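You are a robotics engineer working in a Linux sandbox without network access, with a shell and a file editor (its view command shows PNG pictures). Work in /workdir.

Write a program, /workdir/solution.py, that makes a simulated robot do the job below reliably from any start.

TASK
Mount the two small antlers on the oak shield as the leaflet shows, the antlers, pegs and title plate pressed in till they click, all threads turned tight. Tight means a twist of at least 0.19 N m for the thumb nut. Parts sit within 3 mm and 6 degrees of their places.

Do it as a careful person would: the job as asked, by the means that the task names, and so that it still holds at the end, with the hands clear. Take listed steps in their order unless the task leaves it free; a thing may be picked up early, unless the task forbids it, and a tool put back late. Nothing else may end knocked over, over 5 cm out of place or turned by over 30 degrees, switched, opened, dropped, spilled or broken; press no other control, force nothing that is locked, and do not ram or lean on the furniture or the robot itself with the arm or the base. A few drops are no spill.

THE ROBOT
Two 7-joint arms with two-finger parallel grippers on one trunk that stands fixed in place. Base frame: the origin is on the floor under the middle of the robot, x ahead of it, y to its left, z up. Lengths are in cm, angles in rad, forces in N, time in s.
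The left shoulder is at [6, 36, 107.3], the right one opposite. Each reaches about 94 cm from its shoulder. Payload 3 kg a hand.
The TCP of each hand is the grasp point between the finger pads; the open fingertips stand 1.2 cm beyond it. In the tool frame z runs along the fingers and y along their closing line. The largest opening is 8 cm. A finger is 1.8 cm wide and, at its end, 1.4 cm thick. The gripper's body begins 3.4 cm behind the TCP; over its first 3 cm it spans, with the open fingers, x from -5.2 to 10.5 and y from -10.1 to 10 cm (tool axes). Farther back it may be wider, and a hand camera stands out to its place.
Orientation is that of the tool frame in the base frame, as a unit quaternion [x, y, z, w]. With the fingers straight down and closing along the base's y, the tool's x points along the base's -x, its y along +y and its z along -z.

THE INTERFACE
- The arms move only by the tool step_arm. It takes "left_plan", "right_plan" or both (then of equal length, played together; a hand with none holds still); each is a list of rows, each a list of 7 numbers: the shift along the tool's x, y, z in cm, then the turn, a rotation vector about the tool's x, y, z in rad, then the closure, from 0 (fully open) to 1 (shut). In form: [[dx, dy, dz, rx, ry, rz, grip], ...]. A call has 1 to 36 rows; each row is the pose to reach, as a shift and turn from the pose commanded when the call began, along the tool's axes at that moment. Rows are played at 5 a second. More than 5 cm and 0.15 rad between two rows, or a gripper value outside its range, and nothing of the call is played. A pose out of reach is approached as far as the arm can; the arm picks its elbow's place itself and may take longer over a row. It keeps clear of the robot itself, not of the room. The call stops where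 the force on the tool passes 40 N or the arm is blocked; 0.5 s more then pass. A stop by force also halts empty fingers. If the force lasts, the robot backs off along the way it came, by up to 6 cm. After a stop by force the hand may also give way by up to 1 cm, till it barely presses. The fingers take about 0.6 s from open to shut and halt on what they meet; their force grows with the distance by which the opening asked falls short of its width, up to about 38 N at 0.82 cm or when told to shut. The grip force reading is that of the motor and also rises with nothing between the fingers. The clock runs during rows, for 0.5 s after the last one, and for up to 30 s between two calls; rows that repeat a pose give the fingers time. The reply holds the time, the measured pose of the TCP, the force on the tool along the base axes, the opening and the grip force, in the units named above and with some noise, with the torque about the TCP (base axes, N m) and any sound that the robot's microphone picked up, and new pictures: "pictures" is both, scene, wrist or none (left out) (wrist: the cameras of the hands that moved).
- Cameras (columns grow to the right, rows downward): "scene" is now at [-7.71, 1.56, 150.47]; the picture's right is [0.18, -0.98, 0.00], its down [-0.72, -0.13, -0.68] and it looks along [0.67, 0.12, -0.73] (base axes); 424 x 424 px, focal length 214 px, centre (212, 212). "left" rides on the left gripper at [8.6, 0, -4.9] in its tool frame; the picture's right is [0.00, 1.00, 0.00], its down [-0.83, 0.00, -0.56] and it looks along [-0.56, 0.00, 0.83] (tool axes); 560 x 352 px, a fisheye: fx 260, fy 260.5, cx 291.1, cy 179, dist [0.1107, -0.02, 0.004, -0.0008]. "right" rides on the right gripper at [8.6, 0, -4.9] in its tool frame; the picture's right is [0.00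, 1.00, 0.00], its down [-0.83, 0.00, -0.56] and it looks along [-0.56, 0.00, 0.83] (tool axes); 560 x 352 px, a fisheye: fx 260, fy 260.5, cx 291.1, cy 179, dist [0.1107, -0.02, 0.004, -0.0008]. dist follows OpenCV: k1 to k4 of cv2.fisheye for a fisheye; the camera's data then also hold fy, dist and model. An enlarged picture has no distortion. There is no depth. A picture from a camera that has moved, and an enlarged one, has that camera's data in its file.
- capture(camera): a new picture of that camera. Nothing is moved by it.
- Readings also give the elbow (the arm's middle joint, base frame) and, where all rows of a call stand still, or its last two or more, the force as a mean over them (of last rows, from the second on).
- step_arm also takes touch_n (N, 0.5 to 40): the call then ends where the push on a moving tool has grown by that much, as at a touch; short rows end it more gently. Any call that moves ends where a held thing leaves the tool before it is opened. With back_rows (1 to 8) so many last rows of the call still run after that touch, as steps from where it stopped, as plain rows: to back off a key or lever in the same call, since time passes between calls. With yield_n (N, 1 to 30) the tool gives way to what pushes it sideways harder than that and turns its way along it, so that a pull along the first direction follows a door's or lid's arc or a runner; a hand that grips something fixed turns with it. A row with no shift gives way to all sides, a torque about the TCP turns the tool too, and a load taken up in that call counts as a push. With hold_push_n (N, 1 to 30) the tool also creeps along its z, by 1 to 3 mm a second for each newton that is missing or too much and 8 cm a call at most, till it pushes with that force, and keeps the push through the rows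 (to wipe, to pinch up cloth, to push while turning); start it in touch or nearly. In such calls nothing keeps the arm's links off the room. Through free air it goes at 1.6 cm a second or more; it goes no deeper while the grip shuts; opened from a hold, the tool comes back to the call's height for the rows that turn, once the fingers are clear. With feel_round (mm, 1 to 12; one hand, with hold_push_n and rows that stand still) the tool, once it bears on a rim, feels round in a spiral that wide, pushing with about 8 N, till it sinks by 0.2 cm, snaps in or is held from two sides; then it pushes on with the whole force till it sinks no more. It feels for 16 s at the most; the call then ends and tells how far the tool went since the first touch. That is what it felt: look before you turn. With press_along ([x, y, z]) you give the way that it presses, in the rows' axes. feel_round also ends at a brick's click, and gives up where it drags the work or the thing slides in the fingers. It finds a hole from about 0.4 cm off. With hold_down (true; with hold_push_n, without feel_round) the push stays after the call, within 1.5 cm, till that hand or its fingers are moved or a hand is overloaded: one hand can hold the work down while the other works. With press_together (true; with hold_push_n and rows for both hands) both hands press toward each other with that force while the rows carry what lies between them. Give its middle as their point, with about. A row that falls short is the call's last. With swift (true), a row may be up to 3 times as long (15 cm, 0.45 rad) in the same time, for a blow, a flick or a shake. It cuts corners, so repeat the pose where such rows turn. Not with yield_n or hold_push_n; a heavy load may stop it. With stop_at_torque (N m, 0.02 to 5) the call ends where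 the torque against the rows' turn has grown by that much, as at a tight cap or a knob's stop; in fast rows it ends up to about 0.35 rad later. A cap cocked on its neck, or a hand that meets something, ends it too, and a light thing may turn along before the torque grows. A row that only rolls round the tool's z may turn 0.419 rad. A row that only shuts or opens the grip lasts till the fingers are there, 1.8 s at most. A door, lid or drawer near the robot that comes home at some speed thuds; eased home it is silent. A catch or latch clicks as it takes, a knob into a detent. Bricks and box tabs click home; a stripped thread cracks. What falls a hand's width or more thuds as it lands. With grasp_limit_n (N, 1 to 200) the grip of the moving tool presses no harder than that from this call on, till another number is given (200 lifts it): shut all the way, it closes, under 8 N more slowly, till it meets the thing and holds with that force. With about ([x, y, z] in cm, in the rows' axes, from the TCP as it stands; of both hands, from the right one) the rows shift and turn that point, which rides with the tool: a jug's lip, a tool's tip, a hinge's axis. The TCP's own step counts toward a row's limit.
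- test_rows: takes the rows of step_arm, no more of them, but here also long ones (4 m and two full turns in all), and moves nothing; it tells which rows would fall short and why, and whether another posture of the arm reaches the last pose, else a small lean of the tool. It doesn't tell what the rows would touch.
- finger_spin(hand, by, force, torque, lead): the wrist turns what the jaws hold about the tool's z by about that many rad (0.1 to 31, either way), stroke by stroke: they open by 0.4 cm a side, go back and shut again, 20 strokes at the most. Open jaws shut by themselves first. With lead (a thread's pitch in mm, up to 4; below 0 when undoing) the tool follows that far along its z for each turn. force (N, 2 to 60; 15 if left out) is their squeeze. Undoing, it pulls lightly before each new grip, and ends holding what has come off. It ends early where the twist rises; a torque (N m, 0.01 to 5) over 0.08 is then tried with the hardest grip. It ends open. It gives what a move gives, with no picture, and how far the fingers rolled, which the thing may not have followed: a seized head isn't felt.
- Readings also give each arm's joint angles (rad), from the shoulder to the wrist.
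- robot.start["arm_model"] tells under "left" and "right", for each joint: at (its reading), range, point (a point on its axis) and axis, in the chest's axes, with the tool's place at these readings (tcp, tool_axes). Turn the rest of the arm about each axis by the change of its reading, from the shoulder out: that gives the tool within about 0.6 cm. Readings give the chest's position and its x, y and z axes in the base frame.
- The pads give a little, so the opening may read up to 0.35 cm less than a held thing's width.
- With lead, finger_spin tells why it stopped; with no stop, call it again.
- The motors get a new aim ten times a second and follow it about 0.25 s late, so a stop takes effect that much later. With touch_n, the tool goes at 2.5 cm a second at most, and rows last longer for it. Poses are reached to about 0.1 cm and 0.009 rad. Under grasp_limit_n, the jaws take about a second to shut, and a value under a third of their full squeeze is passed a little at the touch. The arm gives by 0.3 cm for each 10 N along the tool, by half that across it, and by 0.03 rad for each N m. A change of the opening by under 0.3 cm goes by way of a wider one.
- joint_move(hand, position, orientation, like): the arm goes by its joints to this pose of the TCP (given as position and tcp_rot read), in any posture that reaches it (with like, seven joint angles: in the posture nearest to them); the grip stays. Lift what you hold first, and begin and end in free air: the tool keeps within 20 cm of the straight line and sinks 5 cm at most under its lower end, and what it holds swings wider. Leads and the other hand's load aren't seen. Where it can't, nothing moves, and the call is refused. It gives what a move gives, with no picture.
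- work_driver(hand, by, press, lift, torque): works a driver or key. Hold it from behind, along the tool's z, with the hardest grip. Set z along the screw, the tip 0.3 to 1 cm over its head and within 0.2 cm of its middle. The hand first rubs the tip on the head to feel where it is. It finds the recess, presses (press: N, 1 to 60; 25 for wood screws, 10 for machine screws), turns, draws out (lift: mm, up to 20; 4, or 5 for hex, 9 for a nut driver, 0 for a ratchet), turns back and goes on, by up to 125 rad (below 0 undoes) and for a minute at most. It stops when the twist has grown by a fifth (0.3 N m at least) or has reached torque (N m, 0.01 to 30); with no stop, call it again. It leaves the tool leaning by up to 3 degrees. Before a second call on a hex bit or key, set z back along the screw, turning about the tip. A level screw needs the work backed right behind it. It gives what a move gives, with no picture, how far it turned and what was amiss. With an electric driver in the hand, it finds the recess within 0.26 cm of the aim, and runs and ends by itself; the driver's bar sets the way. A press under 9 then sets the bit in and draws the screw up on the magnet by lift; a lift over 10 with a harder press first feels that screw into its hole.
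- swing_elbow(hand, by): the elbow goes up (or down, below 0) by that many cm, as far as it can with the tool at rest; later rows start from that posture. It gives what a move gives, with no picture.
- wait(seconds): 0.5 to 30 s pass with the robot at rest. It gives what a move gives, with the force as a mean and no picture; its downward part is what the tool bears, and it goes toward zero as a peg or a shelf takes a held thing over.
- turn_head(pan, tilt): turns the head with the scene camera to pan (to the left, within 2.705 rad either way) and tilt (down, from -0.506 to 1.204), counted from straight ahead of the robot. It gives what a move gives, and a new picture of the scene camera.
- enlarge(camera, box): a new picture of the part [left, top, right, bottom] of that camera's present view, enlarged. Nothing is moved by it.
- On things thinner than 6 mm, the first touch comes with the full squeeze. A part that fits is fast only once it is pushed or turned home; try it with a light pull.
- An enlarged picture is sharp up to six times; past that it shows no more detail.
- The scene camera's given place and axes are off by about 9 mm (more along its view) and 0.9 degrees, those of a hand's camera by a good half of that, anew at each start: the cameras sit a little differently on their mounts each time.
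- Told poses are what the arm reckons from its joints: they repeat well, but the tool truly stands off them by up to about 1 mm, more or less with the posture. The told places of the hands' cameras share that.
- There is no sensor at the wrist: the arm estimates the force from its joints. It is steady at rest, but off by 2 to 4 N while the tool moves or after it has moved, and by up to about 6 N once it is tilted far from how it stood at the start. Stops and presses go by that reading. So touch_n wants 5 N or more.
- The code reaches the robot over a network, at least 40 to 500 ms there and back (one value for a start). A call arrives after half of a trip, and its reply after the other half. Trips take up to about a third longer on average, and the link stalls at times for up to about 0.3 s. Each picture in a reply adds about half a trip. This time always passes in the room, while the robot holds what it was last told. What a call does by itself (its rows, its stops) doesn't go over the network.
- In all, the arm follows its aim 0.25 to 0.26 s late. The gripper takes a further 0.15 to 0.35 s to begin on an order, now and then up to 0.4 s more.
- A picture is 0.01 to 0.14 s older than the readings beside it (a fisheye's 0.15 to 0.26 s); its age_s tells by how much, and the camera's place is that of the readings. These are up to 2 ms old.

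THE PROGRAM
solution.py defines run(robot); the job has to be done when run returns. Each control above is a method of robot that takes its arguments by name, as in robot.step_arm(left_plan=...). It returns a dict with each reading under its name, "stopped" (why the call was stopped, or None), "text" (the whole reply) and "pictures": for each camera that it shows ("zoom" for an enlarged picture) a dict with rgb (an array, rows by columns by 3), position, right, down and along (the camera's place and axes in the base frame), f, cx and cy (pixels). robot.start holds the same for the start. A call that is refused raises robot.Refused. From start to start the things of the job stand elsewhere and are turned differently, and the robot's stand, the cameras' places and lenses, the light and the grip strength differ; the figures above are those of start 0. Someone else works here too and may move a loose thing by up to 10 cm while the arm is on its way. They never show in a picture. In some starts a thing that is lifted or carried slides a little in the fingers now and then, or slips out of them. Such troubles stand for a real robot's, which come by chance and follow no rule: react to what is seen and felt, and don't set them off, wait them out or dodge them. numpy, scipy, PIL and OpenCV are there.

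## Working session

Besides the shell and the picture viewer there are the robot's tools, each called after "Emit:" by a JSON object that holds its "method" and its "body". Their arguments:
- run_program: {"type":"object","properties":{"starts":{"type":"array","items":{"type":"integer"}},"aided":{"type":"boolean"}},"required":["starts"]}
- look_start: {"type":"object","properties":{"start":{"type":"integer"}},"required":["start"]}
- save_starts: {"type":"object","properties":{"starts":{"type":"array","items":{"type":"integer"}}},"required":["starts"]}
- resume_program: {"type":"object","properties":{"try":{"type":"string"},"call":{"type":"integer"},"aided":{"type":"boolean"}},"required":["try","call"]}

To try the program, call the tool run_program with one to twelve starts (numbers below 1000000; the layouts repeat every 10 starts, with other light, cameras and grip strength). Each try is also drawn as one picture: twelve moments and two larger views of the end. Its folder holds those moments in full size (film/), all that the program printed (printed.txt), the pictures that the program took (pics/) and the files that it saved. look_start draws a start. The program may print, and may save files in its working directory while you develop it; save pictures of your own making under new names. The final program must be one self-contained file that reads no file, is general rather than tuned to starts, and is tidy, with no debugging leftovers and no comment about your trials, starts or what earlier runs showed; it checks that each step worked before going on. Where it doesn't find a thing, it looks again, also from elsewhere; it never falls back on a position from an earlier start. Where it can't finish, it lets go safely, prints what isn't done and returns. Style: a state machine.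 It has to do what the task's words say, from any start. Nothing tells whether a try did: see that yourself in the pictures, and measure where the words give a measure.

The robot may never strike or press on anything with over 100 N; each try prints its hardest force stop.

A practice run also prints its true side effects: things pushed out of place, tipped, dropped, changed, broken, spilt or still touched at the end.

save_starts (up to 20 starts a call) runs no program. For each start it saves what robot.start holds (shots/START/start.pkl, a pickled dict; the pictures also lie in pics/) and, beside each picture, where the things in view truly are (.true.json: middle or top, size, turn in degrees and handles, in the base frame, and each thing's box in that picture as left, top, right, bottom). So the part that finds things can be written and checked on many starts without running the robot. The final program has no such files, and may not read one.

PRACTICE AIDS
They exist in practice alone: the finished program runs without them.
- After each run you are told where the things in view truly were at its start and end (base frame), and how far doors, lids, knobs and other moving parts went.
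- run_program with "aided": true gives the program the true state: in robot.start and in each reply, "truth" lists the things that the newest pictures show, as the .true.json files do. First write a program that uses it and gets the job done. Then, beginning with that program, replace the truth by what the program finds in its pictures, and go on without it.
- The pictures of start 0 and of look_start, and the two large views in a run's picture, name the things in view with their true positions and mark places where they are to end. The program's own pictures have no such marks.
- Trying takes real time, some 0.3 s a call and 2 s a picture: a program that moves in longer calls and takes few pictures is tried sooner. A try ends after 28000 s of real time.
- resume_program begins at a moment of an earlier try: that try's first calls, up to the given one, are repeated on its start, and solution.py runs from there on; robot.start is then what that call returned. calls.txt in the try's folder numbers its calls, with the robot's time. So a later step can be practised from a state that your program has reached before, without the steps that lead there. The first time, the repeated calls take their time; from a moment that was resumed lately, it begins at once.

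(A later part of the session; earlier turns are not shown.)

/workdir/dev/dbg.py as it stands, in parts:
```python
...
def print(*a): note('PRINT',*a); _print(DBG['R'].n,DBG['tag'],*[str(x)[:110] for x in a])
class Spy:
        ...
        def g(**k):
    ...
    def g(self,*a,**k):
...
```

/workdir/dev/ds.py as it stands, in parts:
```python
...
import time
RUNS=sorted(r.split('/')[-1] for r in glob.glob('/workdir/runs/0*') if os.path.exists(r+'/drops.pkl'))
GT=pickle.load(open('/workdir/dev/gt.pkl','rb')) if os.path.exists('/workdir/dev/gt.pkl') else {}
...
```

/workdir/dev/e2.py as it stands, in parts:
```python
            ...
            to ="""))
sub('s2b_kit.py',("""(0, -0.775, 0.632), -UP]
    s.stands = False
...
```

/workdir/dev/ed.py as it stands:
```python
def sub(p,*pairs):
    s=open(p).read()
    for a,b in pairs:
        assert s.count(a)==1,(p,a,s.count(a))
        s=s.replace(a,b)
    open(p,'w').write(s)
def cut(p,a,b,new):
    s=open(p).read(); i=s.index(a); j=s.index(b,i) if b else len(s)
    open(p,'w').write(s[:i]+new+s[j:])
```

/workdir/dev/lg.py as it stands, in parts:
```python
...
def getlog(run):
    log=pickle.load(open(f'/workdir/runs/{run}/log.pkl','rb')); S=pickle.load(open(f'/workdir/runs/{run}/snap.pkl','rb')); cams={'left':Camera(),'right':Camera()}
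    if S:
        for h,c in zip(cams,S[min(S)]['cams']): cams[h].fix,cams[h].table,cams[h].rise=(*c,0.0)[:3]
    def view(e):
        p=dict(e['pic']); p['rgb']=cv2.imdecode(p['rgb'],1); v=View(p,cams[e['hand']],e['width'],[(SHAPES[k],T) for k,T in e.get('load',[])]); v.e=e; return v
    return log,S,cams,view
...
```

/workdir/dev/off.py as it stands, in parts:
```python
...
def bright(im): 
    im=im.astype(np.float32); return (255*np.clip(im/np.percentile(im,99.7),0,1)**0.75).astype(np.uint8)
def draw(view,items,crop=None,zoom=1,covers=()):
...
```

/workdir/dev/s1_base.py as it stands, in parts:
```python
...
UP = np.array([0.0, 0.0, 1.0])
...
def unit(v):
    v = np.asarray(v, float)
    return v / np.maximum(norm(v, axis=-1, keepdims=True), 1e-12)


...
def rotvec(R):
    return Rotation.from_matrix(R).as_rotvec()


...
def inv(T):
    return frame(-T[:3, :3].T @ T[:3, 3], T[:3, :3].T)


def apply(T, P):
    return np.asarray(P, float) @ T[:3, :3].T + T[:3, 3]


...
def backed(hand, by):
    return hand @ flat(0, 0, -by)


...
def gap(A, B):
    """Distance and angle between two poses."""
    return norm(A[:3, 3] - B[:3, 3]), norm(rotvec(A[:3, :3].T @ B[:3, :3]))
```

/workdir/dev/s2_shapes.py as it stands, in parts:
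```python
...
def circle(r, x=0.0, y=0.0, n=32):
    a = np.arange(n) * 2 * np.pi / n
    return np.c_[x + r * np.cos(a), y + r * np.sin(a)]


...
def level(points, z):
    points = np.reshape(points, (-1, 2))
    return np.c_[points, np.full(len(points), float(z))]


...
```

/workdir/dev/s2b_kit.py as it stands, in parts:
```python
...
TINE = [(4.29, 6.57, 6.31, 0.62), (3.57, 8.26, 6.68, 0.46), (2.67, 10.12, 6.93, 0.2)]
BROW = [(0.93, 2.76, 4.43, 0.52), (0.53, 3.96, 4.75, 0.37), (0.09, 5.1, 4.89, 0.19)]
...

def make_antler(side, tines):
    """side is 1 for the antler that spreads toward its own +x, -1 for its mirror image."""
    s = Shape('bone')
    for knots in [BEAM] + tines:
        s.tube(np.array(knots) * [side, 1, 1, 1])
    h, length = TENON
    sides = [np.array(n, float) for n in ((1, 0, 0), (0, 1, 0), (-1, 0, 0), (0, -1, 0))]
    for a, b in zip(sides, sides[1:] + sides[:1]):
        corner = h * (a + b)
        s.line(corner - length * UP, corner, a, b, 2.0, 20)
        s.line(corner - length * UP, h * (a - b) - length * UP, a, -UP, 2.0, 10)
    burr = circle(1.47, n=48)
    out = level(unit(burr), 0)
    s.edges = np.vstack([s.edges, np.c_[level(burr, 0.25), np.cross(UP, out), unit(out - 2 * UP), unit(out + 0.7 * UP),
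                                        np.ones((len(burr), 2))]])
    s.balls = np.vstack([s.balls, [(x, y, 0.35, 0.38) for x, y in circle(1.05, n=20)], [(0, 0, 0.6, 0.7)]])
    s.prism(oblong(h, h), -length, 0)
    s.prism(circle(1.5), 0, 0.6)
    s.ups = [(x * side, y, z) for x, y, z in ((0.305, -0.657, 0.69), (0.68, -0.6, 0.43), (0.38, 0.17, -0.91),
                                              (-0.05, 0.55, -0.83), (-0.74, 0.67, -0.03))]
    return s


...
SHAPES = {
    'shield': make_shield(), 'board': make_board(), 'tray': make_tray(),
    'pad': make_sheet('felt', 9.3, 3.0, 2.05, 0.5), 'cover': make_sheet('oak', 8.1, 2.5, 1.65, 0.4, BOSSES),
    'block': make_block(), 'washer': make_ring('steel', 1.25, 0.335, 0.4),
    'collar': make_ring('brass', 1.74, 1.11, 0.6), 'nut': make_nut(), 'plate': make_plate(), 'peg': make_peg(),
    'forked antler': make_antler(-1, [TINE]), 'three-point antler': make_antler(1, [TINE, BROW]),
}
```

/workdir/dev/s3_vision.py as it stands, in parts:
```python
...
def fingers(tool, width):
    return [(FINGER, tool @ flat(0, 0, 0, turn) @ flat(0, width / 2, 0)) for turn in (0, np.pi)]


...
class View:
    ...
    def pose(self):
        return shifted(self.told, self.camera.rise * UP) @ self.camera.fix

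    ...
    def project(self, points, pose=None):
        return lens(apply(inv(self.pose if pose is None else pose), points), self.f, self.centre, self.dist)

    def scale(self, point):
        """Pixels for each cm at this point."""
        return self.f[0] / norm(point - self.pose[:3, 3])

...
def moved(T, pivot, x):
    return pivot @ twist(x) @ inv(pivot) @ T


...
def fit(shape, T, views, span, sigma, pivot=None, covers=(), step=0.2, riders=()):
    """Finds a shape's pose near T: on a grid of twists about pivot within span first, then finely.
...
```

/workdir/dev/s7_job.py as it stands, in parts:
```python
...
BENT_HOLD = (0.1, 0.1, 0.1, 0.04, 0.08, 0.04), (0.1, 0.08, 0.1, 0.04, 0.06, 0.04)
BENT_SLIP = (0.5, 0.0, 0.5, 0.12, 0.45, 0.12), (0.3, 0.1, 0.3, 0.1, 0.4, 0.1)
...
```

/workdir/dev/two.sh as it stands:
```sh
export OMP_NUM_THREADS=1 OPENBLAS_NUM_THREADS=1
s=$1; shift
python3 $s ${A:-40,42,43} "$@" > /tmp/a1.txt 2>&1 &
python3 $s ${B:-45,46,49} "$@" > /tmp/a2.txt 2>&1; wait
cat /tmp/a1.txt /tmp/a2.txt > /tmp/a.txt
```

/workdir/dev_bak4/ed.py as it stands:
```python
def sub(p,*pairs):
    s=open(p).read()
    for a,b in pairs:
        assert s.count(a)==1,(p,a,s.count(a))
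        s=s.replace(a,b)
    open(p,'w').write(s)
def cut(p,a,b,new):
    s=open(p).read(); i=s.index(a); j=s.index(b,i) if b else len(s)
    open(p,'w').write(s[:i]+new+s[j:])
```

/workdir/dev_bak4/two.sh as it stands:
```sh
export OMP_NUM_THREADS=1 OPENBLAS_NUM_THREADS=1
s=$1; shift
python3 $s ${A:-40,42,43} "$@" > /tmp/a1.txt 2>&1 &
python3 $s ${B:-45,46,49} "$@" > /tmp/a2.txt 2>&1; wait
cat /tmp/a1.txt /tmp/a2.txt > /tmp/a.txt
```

```bash
cd /workdir/dev; cat off.py; cat > t34.py <<'E'
"""in-hand antler fits"""
from lg import *
import time
def entries(runs):
    for run in runs:
        log,S,cams,view=getlog(run)
        for e in log:
            f=[f for f in e['fits'] if 'antler' in f[0]]
            if f and e['load'] and 'antler' in e['load'][0][0]: yield run,e,f,view(e)
def multi(shape,taken,v,starts):
    tool=v.tool; pivot=backed(tool,-0.55); cov=fingers(tool,v.width); out=[]
    for x in starts:
        f=fit(shape,moved(taken,pivot,x),[v],*BENT_HOLD,pivot,cov,0.1); out.append((f.match,f.seen,x,f))
    return out
if __name__=='__main__':
    ims=[]
    for run,e,f,v in entries(sys.argv[1].split(',')):
        if e['n'] not in map(int,sys.argv[2].split(',')): continue
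        v.load=(); shape=SHAPES[f[0][0]]; t=time.time()
        starts=[np.array([dx,0,dz,a,b,c]) for b in (0,-.15,.15,-.3,.3) for dx,dz,a,c in ((0,0,0,0),(0,0,0.1,0),(0,0,-.1,0),(0,0,0,.1),(0,0,0,-.1),(.4,0,0,0),(-.4,0,0,0),(0,.4,0,0),(0,-.4,0,0))]
        out=sorted(multi(shape,f[0][1],v,starts),key=lambda o:-o[0]); print(e['n'],time.time()-t)
        P=backed(v.tool,-0.55)
        for m,s,x,ff in out[:5]:
            D=inv(P)@ff.pose@inv(f[0][1])@P; print('  %.2f %.2f'%(m,s),x,D[:3,3],np.degrees(rotvec(D[:3,:3])))
        ims.append(np.hstack([draw(v,[(shape,T)],zoom=2)[150:,300:850] for T in (f[0][1],f[0][2],out[0][3].pose)]))
    cv2.imwrite('/workdir/pics/a.png',np.vstack(ims)[...,::-1])
E
python3 t34.py 031_start35 448,452
```

```text
"""offline helpers"""
import sys,pickle,glob,os
sys.path.insert(0,'/workdir/dev')
import numpy as np
np.set_printoptions(precision=3,suppress=True,linewidth=170)
for f in sorted(glob.glob('/workdir/dev/s[1-8]*_*.py')): exec(compile(open(f).read(),f,'exec'))
from mont import mont
def bright(im): 
    im=im.astype(np.float32); return (255*np.clip(im/np.percentile(im,99.7),0,1)**0.75).astype(np.uint8)
def draw(view,items,crop=None,zoom=1,covers=()):
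    im=bright(view.rgb); im=cv2.resize(im,None,fx=zoom,fy=zoom,interpolation=cv2.INTER_CUBIC); U=[]
    for shape,T in items:
        sg=Sight(view,shape,T,covers); sg.place(T,T); uv,n=sg.uv,sg.normal; U.append(uv)
        if not len(uv): continue
        off,tr=view.find_edges(uv,n,2.5)
        for u,o,t in zip(uv,off,tr): cv2.circle(im,tuple(int(a) for a in np.round(((u+.5)*zoom-.5)*4)),3,(0,255,255) if t>.5 and abs(o)<1.5 else (255,0,0),-1,cv2.LINE_AA,2)
    if crop and sum(map(len,U)):
        U=np.vstack(U)*zoom; c=(U.min(0)+U.max(0))/2; h=(U.max(0)-U.min(0)).max()*0.6
        im=im[max(0,int(c[1]-h)):int(c[1]+h),max(0,int(c[0]-h)):int(c[0]+h)]
    return im

KIND={'oak shield':'shield','backing pad':'pad','walnut block':'block','leather cover':'cover','thick washer':'washer','brass collar':'collar','thumb nut':'nut','title plate':'plate','hanging peg':'peg','drilled parts board':'board','forked antler':'forked antler','three-point antler':'three-point antler'}
def true_pose(t):
    k=KIND[t['name']]; y=np.radians(t['yaw']); c=t['centre']
    if k=='shield': return flat(c[0],c[1],74,y)@flat(0,-.77,0)
    if 'antler' in k:
        if t['tilt']>20:
            return flat(c[0]-(4.475 if k[0]=='f' else 4.45),c[1]+(6.35 if k[0]=='f' else -6.32),74,y)@frame((0,0,1.67),rot(y=-0.288*(-1 if k[0]=='f' else 1))@rot(x=-0.779))
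        return None
    return flat(c[0],c[1],c[2]-t['size'][2]/2 if k!='board' else 74,y)
def load(run):
    log=pickle.load(open(f'/workdir/runs/{run}/log.pkl','rb')); cams={'left':Camera(),'right':Camera()}
    V=[]; truth={}
    for e in log:
        if e['hand'] not in cams: continue
        v=View(e['pic'],cams[e['hand']],e.get('width') or 8.0); v.hand=e['hand']; v.tag=e['tag']; v.truth=e.get('truth'); V.append(v)
        for t in e.get('truth') or []:
            if t['name'] in KIND: truth[(t['name'],round(t['centre'][0]),round(t['centre'][1]))]=t
    return V,cams,list(truth.values())
def poses(tr):
    P=[(KIND[t['name']],true_pose(t)) for t in tr if 'board' not in t['name']]
    w=max([T[:2,3] for n,T in P if n=='washer'],key=lambda p:p[1]); c=min([T[:2,3] for n,T in P if n=='collar'],key=lambda p:p[1])
    y=np.arctan2(*(c-w)[::-1]); P.append(('board',flat(*w,74,y)@flat(9.95,2.8,0)))
    a=[T for n,T in P if n=='pad'][0]; b=[T for n,T in P if n=='cover'][0]
    P.append(('tray',flat(*(a[:2,3]+b[:2,3])/2,74,yaw_of(a))@flat(0,-.17,0)))
    return P
448 2.0809390544891357
  0.66 0.52 [ 0.   0.  -0.4  0.   0.   0. ] [-0.017  0.1   -0.409] [-5.91  -4.715  0.677]
  0.66 0.55 [-0.4  0.   0.   0.   0.   0. ] [-0.425  0.079 -0.046] [-5.842 -2.583  0.735]
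  0.61 0.53 [ 0.   0.   0.  -0.1  0.   0. ] [-0.086  0.009 -0.075] [-7.051 -6.862 -0.735]
  0.58 0.53 [0 0 0 0 0 0] [-0.087  0.068 -0.082] [-5.896 -6.915  0.486]
  0.58 0.54 [0.  0.  0.  0.  0.  0.1] [-0.09   0.118 -0.064] [-4.439 -7.798  5.766]
452 1.9768214225769043
  0.75 0.50 [ 0.   0.  -0.4  0.   0.   0. ] [-0.043  0.047 -0.462] [-3.279 -2.269  1.512]
  0.70 0.50 [ 0.    0.   -0.4   0.   -0.15  0.  ] [ 0.036  0.035 -0.374] [-3.344 -4.718  1.8  ]
  0.69 0.55 [-0.4  0.   0.   0.   0.   0. ] [-0.418  0.058 -0.054] [-2.886 -0.837  1.18 ]
  0.68 0.52 [0 0 0 0 0 0] [-0.036  0.059 -0.024] [-0.766 -2.737  0.343]
  0.62 0.54 [-0.4   0.    0.    0.   -0.15  0.  ] [-0.334  0.05   0.055] [-2.91  -3.534  0.979]
```

View /workdir/pics/a.png

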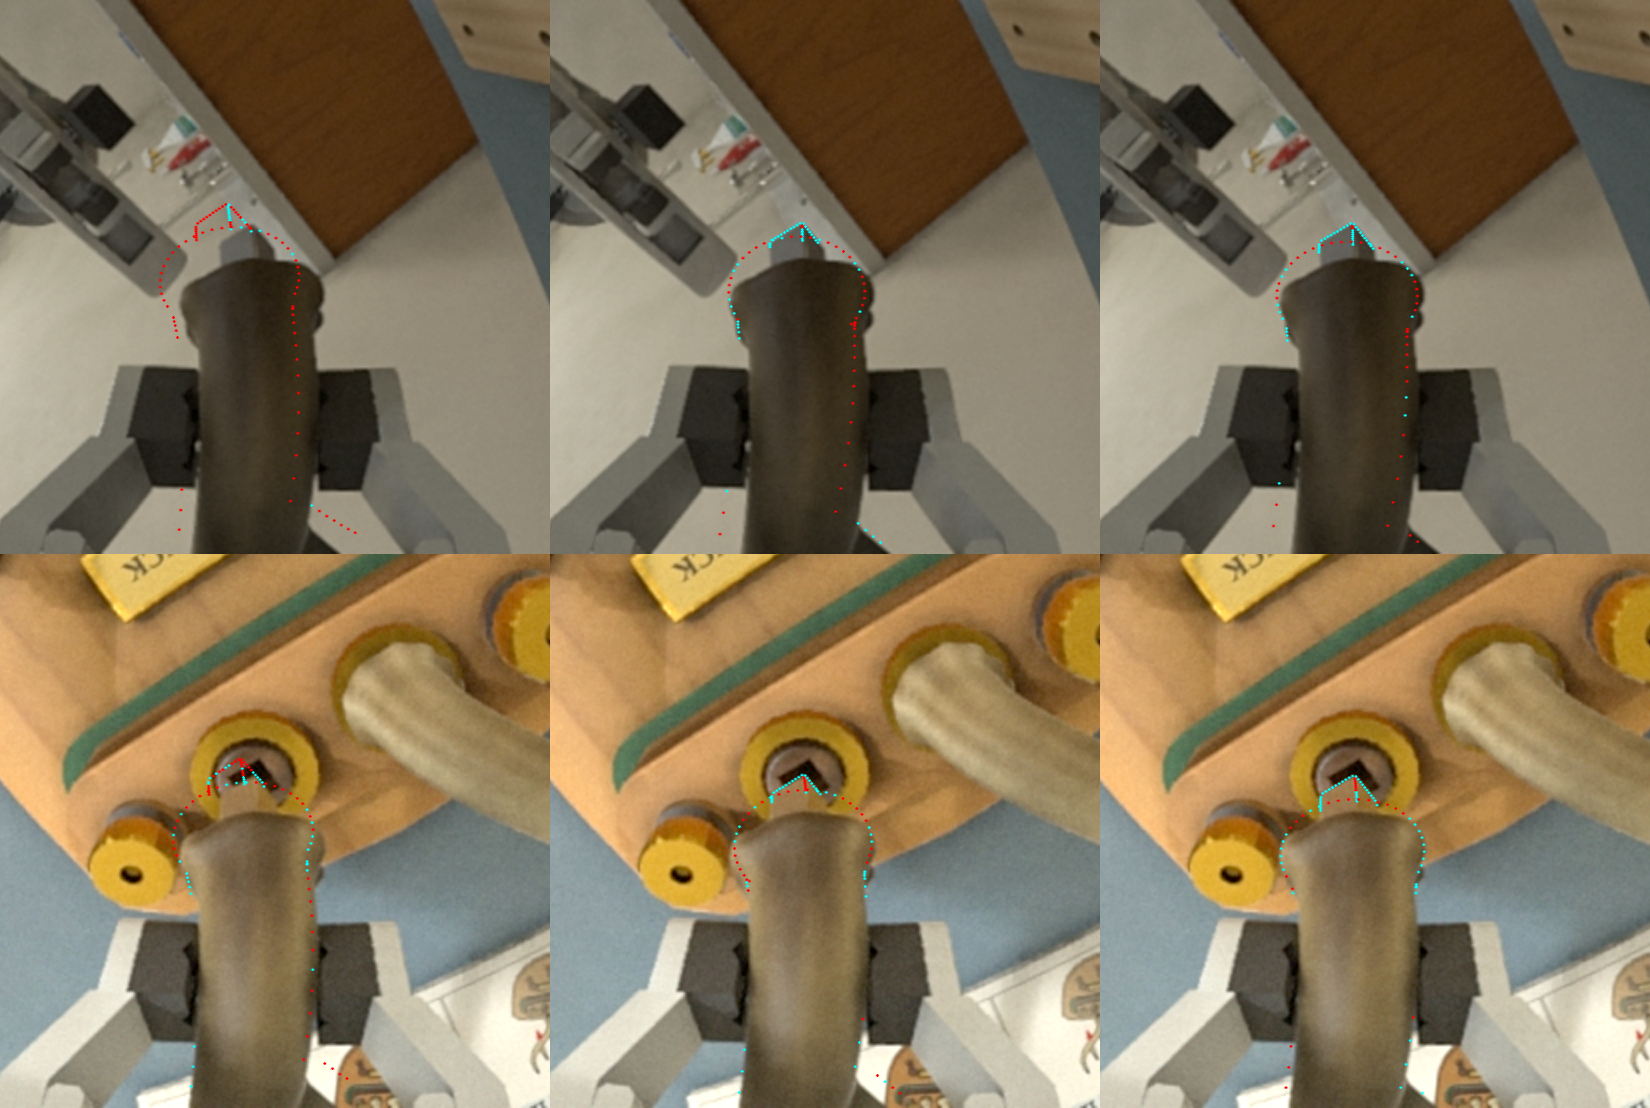

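```bash
cd /workdir/dev; cat > t35.py <<'E'
from lg import *
runs=sorted(r.split('/')[-1] for r in glob.glob('/workdir/runs/0*') if os.path.exists(r+'/snap.pkl') and r.split('/')[-1][:3] in('031','027','025','026','024','023'))
ims={'f':[],'t':[]}
for run in runs:
    try: log,S,cams,view=getlog(run)
    except Exception as ex: continue
    for e in log:
        f=[f for f in e['fits'] if 'antler' in f[0]]
        if not f: continue
        f=max(f,key=lambda f:f[3])
        if f[3]<0.8 or f[4]<0.5: continue
        v=view(e); v.load=(); T=f[2]; sc=v.scale(T[:3,3])
        if sc<15: continue
        d=apply(inv(T),v.pose[:3,3]); az=np.degrees(np.arctan2(d[1],d[0])); el=np.degrees(np.arcsin(d[2]/norm(d)))
        c=v.project(apply(T,[0,0,0.1])); h=2.4*sc
        M=np.array([[h/100,0,c[0]-h],[0,h/100,c[1]-h]]); im=cv2.warpAffine(bright(v.rgb),M,(200,200),flags=cv2.WARP_INVERSE_MAP|cv2.INTER_CUBIC)
        uv=(v.project(apply(T,level(circle(1.47,n=24),0.25)))-(c-h))*100/h
        for k,u in enumerate(uv): cv2.circle(im,tuple(map(int,u)),1,(255,0,0) if k==0 else (0,255,0) if k==6 else (0,255,255),-1)
        cv2.putText(im,f"{az:.0f} {el:.0f}",(2,14),0,.5,(255,255,0),1)
        if all(abs(az-a)>14 or abs(el-b)>10 for a,b,_ in ims[f[0][0]]): ims[f[0][0]].append((az,el,im))
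rows=[]
for k in 'ft':
    L=[i for _,_,i in sorted(ims[k],key=lambda t:t[0])][:16]; print(k,len(ims[k]))
    while len(L)%8: L.append(0*L[0])
    rows+=[np.hstack(L[i:i+8]) for i in range(0,len(L),8)]
cv2.imwrite('/workdir/pics/a.png',np.vstack(rows)[...,::-1])
E
python3 t35.py
```

```text
f 11
t 17
```

View /workdir/pics/a.png

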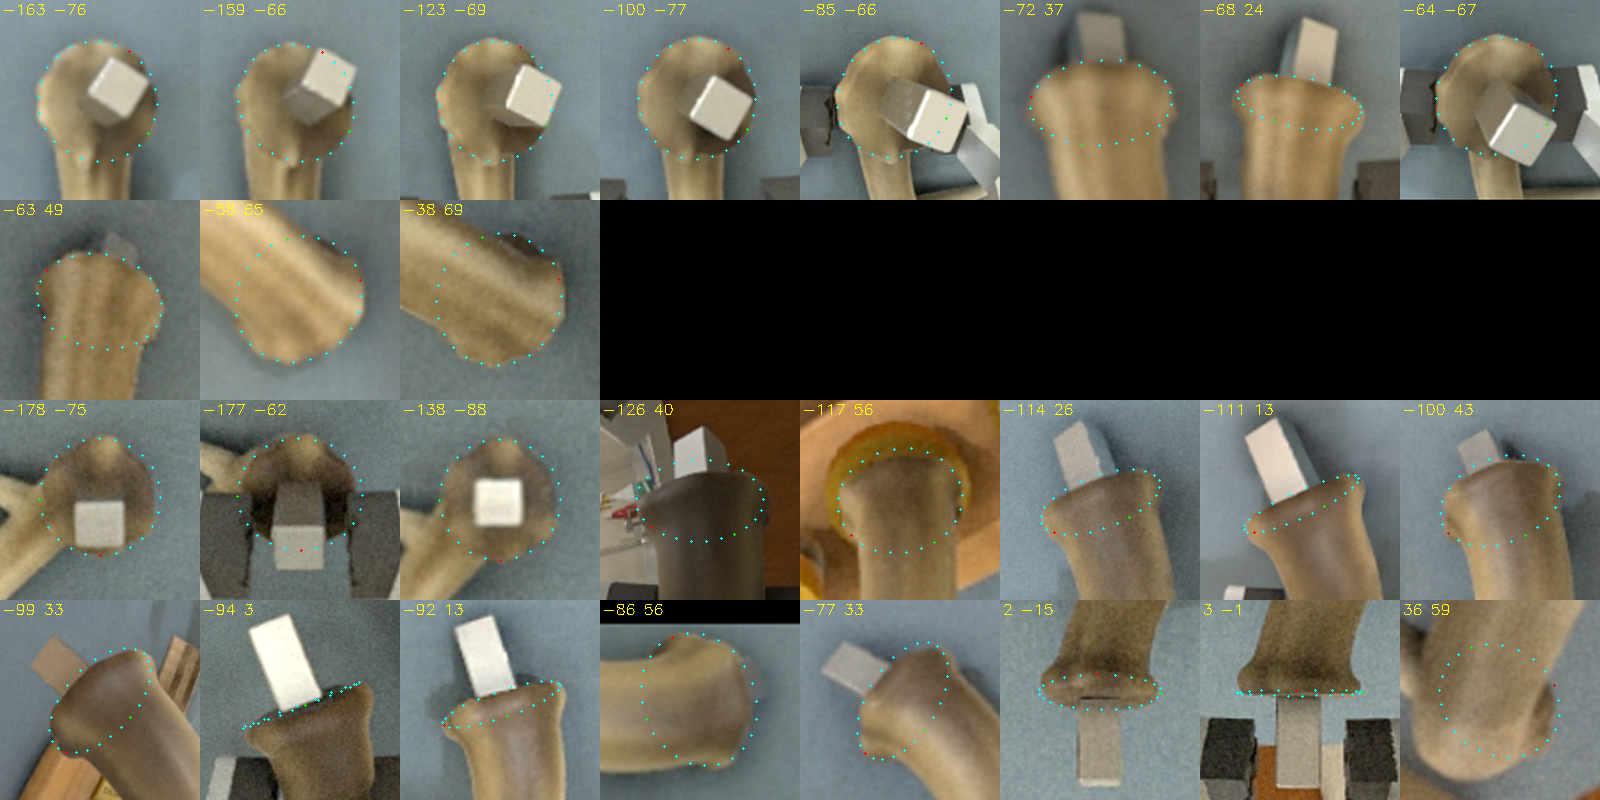

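```bash
cd /workdir/dev; python3 - <<'E'
from ed import *
sub('s2b_kit.py',("def make_antler(side, tines):","def make_antler(side, tines, burr, height):"),
("    burr = circle(1.47, n=48)\n    out = level(unit(burr), 0)\n    s.edges = np.vstack([s.edges, np.c_[level(burr, 0.25), np.cross(UP, out), unit(out - 2 * UP), unit(out + 0.7 * UP),\n                                        np.ones((len(burr), 2))]])",
 "    out = level(circle(1, n=48), 0)\n    s.edges = np.vstack([s.edges, np.c_[level(burr, height), np.cross(UP, out), unit(out - 2 * UP), unit(out + 0.7 * UP),\n                                        np.ones((len(out), 2))]])"),
("make_antler(-1, [TINE])","make_antler(-1, [TINE], circle(1.47, n=48), 0.25)"),("make_antler(1, [TINE, BROW])","make_antler(1, [TINE, BROW], circle(1.47, n=48), 0.25)"))
E
cat > t36.py <<'E'
from lg import *
k=sys.argv[1]
runs=sorted(r.split('/')[-1] for r in glob.glob('/workdir/runs/0*') if os.path.exists(r+'/snap.pkl') and r.split('/')[-1][:3] in('031','027','025','026'))
D=[]
for run in runs:
    log,S,cams,view=getlog(run)
    for e in log:
        f=[f for f in e['fits'] if f[0].startswith(k)]
        if not f: continue
        f=max(f,key=lambda f:f[3])
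        if f[3]<0.6 or f[4]<0.5: continue
        v=view(e); v.load=(); T=f[2]
        if v.scale(T[:3,3])>15: D.append((v,T))
D=D[::max(1,len(D)//36)]; print(len(D))
def score(p):
    s=make_antler(-1 if k=='f' else 1,[TINE] if k=='f' else [TINE,BROW],circle(p[0],p[2],p[3],48),p[1])
    return np.mean([fit(s,T,[v],[0]*6,[.15,.15,.15,.04,.04,.04],None,(),0.15).match for v,T in D])
p=np.array([1.47,.25,0,0]); best=score(p); print(p,best)
for st in (.1,.05,.05,.025):
    for i in range(4):
        for sg in (1,-1):
            while True:
                q=p.copy(); q[i]+=sg*st; s=score(q)
                if s>best+.001: p,best=q,s
                else: break
    print(p,best)
E
export OMP_NUM_THREADS=1; python3 t36.py f > /tmp/f.txt & python3 t36.py t; wait; cat /tmp/f.txt
```

```text
71
[1.47 0.25 0.   0.  ] 0.880463287657999
[1.27 0.25 0.   0.  ] 0.9032411050873174
[1.27 0.25 0.   0.  ] 0.9032411050873174
[1.27 0.25 0.   0.  ] 0.9032411050873174
[1.27 0.25 0.   0.  ] 0.9032411050873174
43
[1.47 0.25 0.   0.  ] 0.854816741290806
[1.47 0.25 0.   0.  ] 0.854816741290806
[1.52 0.25 0.   0.  ] 0.8566834024598502
[1.52 0.25 0.   0.  ] 0.8566834024598502
[1.52  0.275 0.    0.   ] 0.8578997274083424
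```

```bash
cd /workdir/dev; python3 - <<'E'
from ed import *
sub('s2b_kit.py',("make_antler(-1, [TINE], circle(1.47, n=48), 0.25)","make_antler(-1, [TINE], 1.5)"),("make_antler(1, [TINE, BROW], circle(1.47, n=48), 0.25)","make_antler(1, [TINE, BROW], 1.3)"),
("burr, height):","burr):"),("level(burr, height)","burr * out + 0.25 * UP"))
E
cat > t37.py <<'E'
from t34 import *
rng=np.random.default_rng(0); R=[]
for run,e,f,v in entries([r.split('/')[-1] for r in sorted(glob.glob('/workdir/runs/0*')) if r.split('/')[-1][:3] in sys.argv[1].split(',')]):
    v.load=(); shape=SHAPES[f[0][0]]; P=backed(v.tool,-0.55); cov=fingers(v.tool,v.width)
    nom=fit(shape,f[0][1],[v],*BENT_HOLD,P,cov,0.1)
    if f[0][4]<0.4: continue
    row=[]
    for k in range(4):
        x=np.array([rng.uniform(-.6,.6),0,rng.uniform(-.6,.6),0,rng.uniform(-.35,.35),0])*(k>0); pr=moved(f[0][1],P,x); t=time.time()
        a=fit(shape,pr,[v],*BENT_HOLD,P,cov,0.1); w=fit(shape,pr,[v],*BENT_SLIP,P,cov,0.12); old=w if w.match>a.match+.1 else a
        starts=[np.array([dx,0,dz,0,b,0]) for b in (0,-.15,.15,-.3,.3) for dx in (0,-.4,.4) for dz in (0,-.4,.4)]
        out=multi(shape,pr,v,starts); new=max(out,key=lambda o:o[0]-0.1*norm(o[2]*[1,1,1,3,3,3]))[3]
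        er=lambda g:norm(apply(g.pose,[0,0,-1.85])-apply(nom.pose,[0,0,-1.85]))
        row.append('%.2f/%.1f %.2f/%.1f,%.0f'%(old.match,er(old),new.match,er(new),np.degrees(gap(new.pose,nom.pose)[1]))); R.append((k,er(old),er(new),old.match,new.match))
    print(run[-2:],e['n'],e['tag'][:12],'%.2f'%nom.match,' | '.join(row),'%.1f'%(time.time()-t),flush=True)
R=np.array(R); print(np.percentile(R[R[:,0]>0],[10,50,90],axis=0))
E
A=031 B=027,026 sh two.sh t37.py; cat /tmp/a.txt
```

```text
35 379 forked.inser 0.79 0.79/0.0 0.83/0.3,2 | 0.45/0.5 0.80/0.5,3 | 0.83/0.2 0.83/0.2,2 | 0.44/0.8 0.77/0.2,2 1.9
35 400 three-.set_d 0.92 0.92/0.0 0.92/0.0,0 | 0.91/0.1 0.96/0.1,4 | 0.95/0.2 0.94/0.1,4 | 0.84/0.4 0.92/0.1,3 2.3
35 436 three-.hand_ 0.91 0.91/0.0 0.91/0.0,0 | 0.89/0.3 0.91/0.2,1 | 0.90/0.3 0.90/0.3,2 | 0.91/0.3 0.91/0.3,2 3.3
35 440 three-.hand_ 0.87 0.87/0.0 0.87/0.0,0 | 0.89/0.1 0.89/0.1,1 | 0.89/0.2 0.89/0.2,1 | 0.79/0.4 0.90/0.0,0 2.9
35 448 three-.go_on 0.65 0.65/0.0 0.76/0.5,3 | 0.26/1.9 0.71/0.1,5 | 0.76/0.3 0.82/0.2,9 | 0.34/0.7 0.71/0.0,2 1.2
35 452 three-.inser 0.73 0.73/0.0 0.84/0.5,8 | 0.74/1.3 0.82/0.7,8 | 0.58/0.7 0.86/1.2,4 | 0.52/1.5 0.82/0.5,9 1.9
36 400 forked.inser 0.86 0.86/0.0 0.86/0.0,0 | 0.50/0.7 0.84/0.1,1 | 0.47/1.2 0.87/0.0,0 | 0.74/0.4 0.85/0.0,0 2.8
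36 417 three-.set_d 0.98 0.98/0.0 0.98/0.0,0 | 0.92/0.1 0.98/0.2,2 | 0.95/0.2 0.79/0.2,2 | 0.90/0.2 0.70/0.6,2 3.2
36 433 three-.inser 0.91 0.91/0.0 0.91/0.0,0 | 0.94/0.3 0.94/0.3,7 | 0.74/0.7 0.90/0.4,7 | 0.64/1.7 0.96/0.0,0 2.4
37 341 forked.inser 0.86 0.86/0.0 0.86/0.0,0 | 0.37/2.6 0.86/0.0,0 | 0.52/0.6 0.85/0.3,1 | 0.35/2.5 0.84/0.1,1 2.1
37 359 three-.inser 0.80 0.80/0.0 0.80/0.0,0 | 0.67/0.5 0.85/0.1,1 | 0.64/0.6 0.85/0.3,3 | 0.73/0.1 0.86/0.1,1 2.0
38 358 forked.inser 0.94 0.94/0.0 0.94/0.0,0 | 0.80/0.2 0.93/0.0,1 | 0.68/0.2 0.90/0.1,1 | 0.58/1.1 0.94/0.1,0 2.1
38 376 three-.set_d 0.73 0.73/0.0 0.96/0.1,6 | 0.96/0.2 0.97/0.2,8 | 0.75/0.1 0.96/0.2,6 | 0.96/0.2 0.97/0.2,5 2.4
38 407 three-.hand_ 0.88 0.88/0.0 0.88/0.0,0 | 0.89/0.3 0.89/0.0,1 | 0.87/0.3 0.87/0.2,1 | 0.79/0.2 0.87/0.2,1 3.1
38 411 three-.hand_ 0.89 0.89/0.0 0.89/0.0,0 | 0.89/0.3 0.88/0.1,0 | 0.48/0.5 0.87/0.2,1 | 0.48/0.9 0.88/0.0,0 3.7
38 419 three-.go_on 0.89 0.89/0.0 0.89/0.0,0 | 0.86/0.2 0.89/0.1,3 | 0.82/0.6 0.90/0.0,2 | 0.89/0.5 0.89/0.5,2 1.5
38 423 three-.inser 0.92 0.92/0.0 0.92/0.0,0 | 0.69/1.0 0.89/0.2,0 | 0.88/0.3 0.92/0.3,5 | 0.40/1.6 0.96/0.4,1 1.2
38 426 three-.inser 0.94 0.94/0.0 0.94/0.0,0 | 0.76/0.4 0.98/0.3,0 | 0.32/1.4 0.94/0.1,2 | 0.86/0.5 0.94/0.0,4 1.4
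39 397 forked.inser 0.94 0.94/0.0 0.94/0.0,0 | 0.68/1.1 0.93/0.1,1 | 0.95/0.1 0.94/0.2,1 | 0.66/0.9 0.94/0.1,0 2.2
39 417 three-.set_d 0.95 0.95/0.0 0.95/0.0,0 | 0.92/0.2 0.92/0.2,2 | 0.92/0.1 0.92/0.2,1 | 0.37/1.5 0.95/0.1,1 2.5
39 435 three-.inser 0.81 0.81/0.0 0.81/0.0,0 | 0.87/0.1 0.81/0.0,0 | 0.69/0.2 0.87/0.0,0 | 0.83/0.0 0.79/0.2,1 2.2
39 439 three-.inser 0.89 0.89/0.0 0.89/0.0,0 | 0.89/0.1 0.87/0.1,0 | 0.89/0.1 0.88/0.1,0 | 0.86/0.1 0.90/0.1,1 2.0
[[1.    0.093 0.036 0.421 0.803]
 [2.    0.342 0.149 0.791 0.887]
 [3.    1.456 0.367 0.923 0.957]]
27 90 forked.inser 0.96 0.96/0.0 0.96/0.0,0 | 0.58/0.4 0.93/0.2,1 | 0.95/0.1 0.95/0.1,0 | 0.77/0.5 0.90/0.2,2 2.2
28 102 forked.inser 0.90 0.90/0.0 0.90/0.0,0 | 0.86/0.4 0.86/0.4,3 | 0.88/0.1 0.85/0.0,1 | 0.89/0.1 0.91/0.1,2 2.3
28 105 forked.inser 0.97 0.97/0.0 0.97/0.0,0 | 0.66/0.6 0.93/0.1,1 | 0.86/0.4 0.98/0.0,1 | 0.97/0.0 0.98/0.1,1 2.2
31 685 forked.inser 0.83 0.83/0.0 0.89/0.1,2 | 0.87/0.2 0.87/0.2,1 | 0.86/0.1 0.86/0.1,2 | 0.53/1.0 0.84/0.3,0 2.2
31 705 three-.set_d 0.94 0.94/0.0 0.94/0.0,0 | 0.94/0.0 0.88/0.2,4 | 0.95/0.2 0.96/0.1,0 | 0.93/0.3 0.93/0.3,2 1.9
31 729 three-.hand_ 0.81 0.81/0.0 0.81/0.0,0 | 0.80/0.5 0.80/0.5,6 | 0.74/0.5 0.81/0.1,1 | 0.36/1.4 0.81/0.1,1 2.2
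31 740 three-.go_on 0.79 0.95/0.3 0.94/0.3,1 | 0.96/0.3 0.95/0.3,1 | 0.95/0.3 0.92/0.3,1 | 0.95/0.3 0.94/0.3,1 3.8
31 743 three-.set_d 0.73 0.73/0.0 0.79/0.4,5 | 0.79/0.0 0.75/0.1,2 | 0.79/0.2 0.75/0.5,5 | 0.69/0.0 0.83/0.2,3 3.4
31 759 three-.inser 0.86 0.86/0.0 0.92/0.2,2 | 0.73/0.3 0.89/0.6,15 | 0.70/0.7 0.89/0.7,14 | 0.53/1.3 0.85/0.2,2 2.2
34 349 forked.inser 0.95 0.95/0.0 0.95/0.0,0 | 0.57/0.7 0.96/0.0,0 | 0.46/1.3 0.96/0.1,1 | 0.56/0.7 0.92/0.2,2 2.1
34 367 three-.set_d 0.96 0.96/0.0 0.96/0.0,0 | 0.96/0.1 0.96/0.3,4 | 0.87/0.2 0.97/0.2,3 | 0.90/0.0 0.99/0.2,4 2.5
34 386 three-.inser 0.89 0.89/0.0 0.89/0.0,0 | 0.85/0.3 0.85/0.3,2 | 0.62/0.4 0.88/0.3,2 | 0.77/0.8 0.87/0.3,5 1.7
[[1.    0.031 0.067 0.546 0.808]
 [2.    0.293 0.198 0.825 0.893]
 [3.    0.874 0.432 0.953 0.967]]
```

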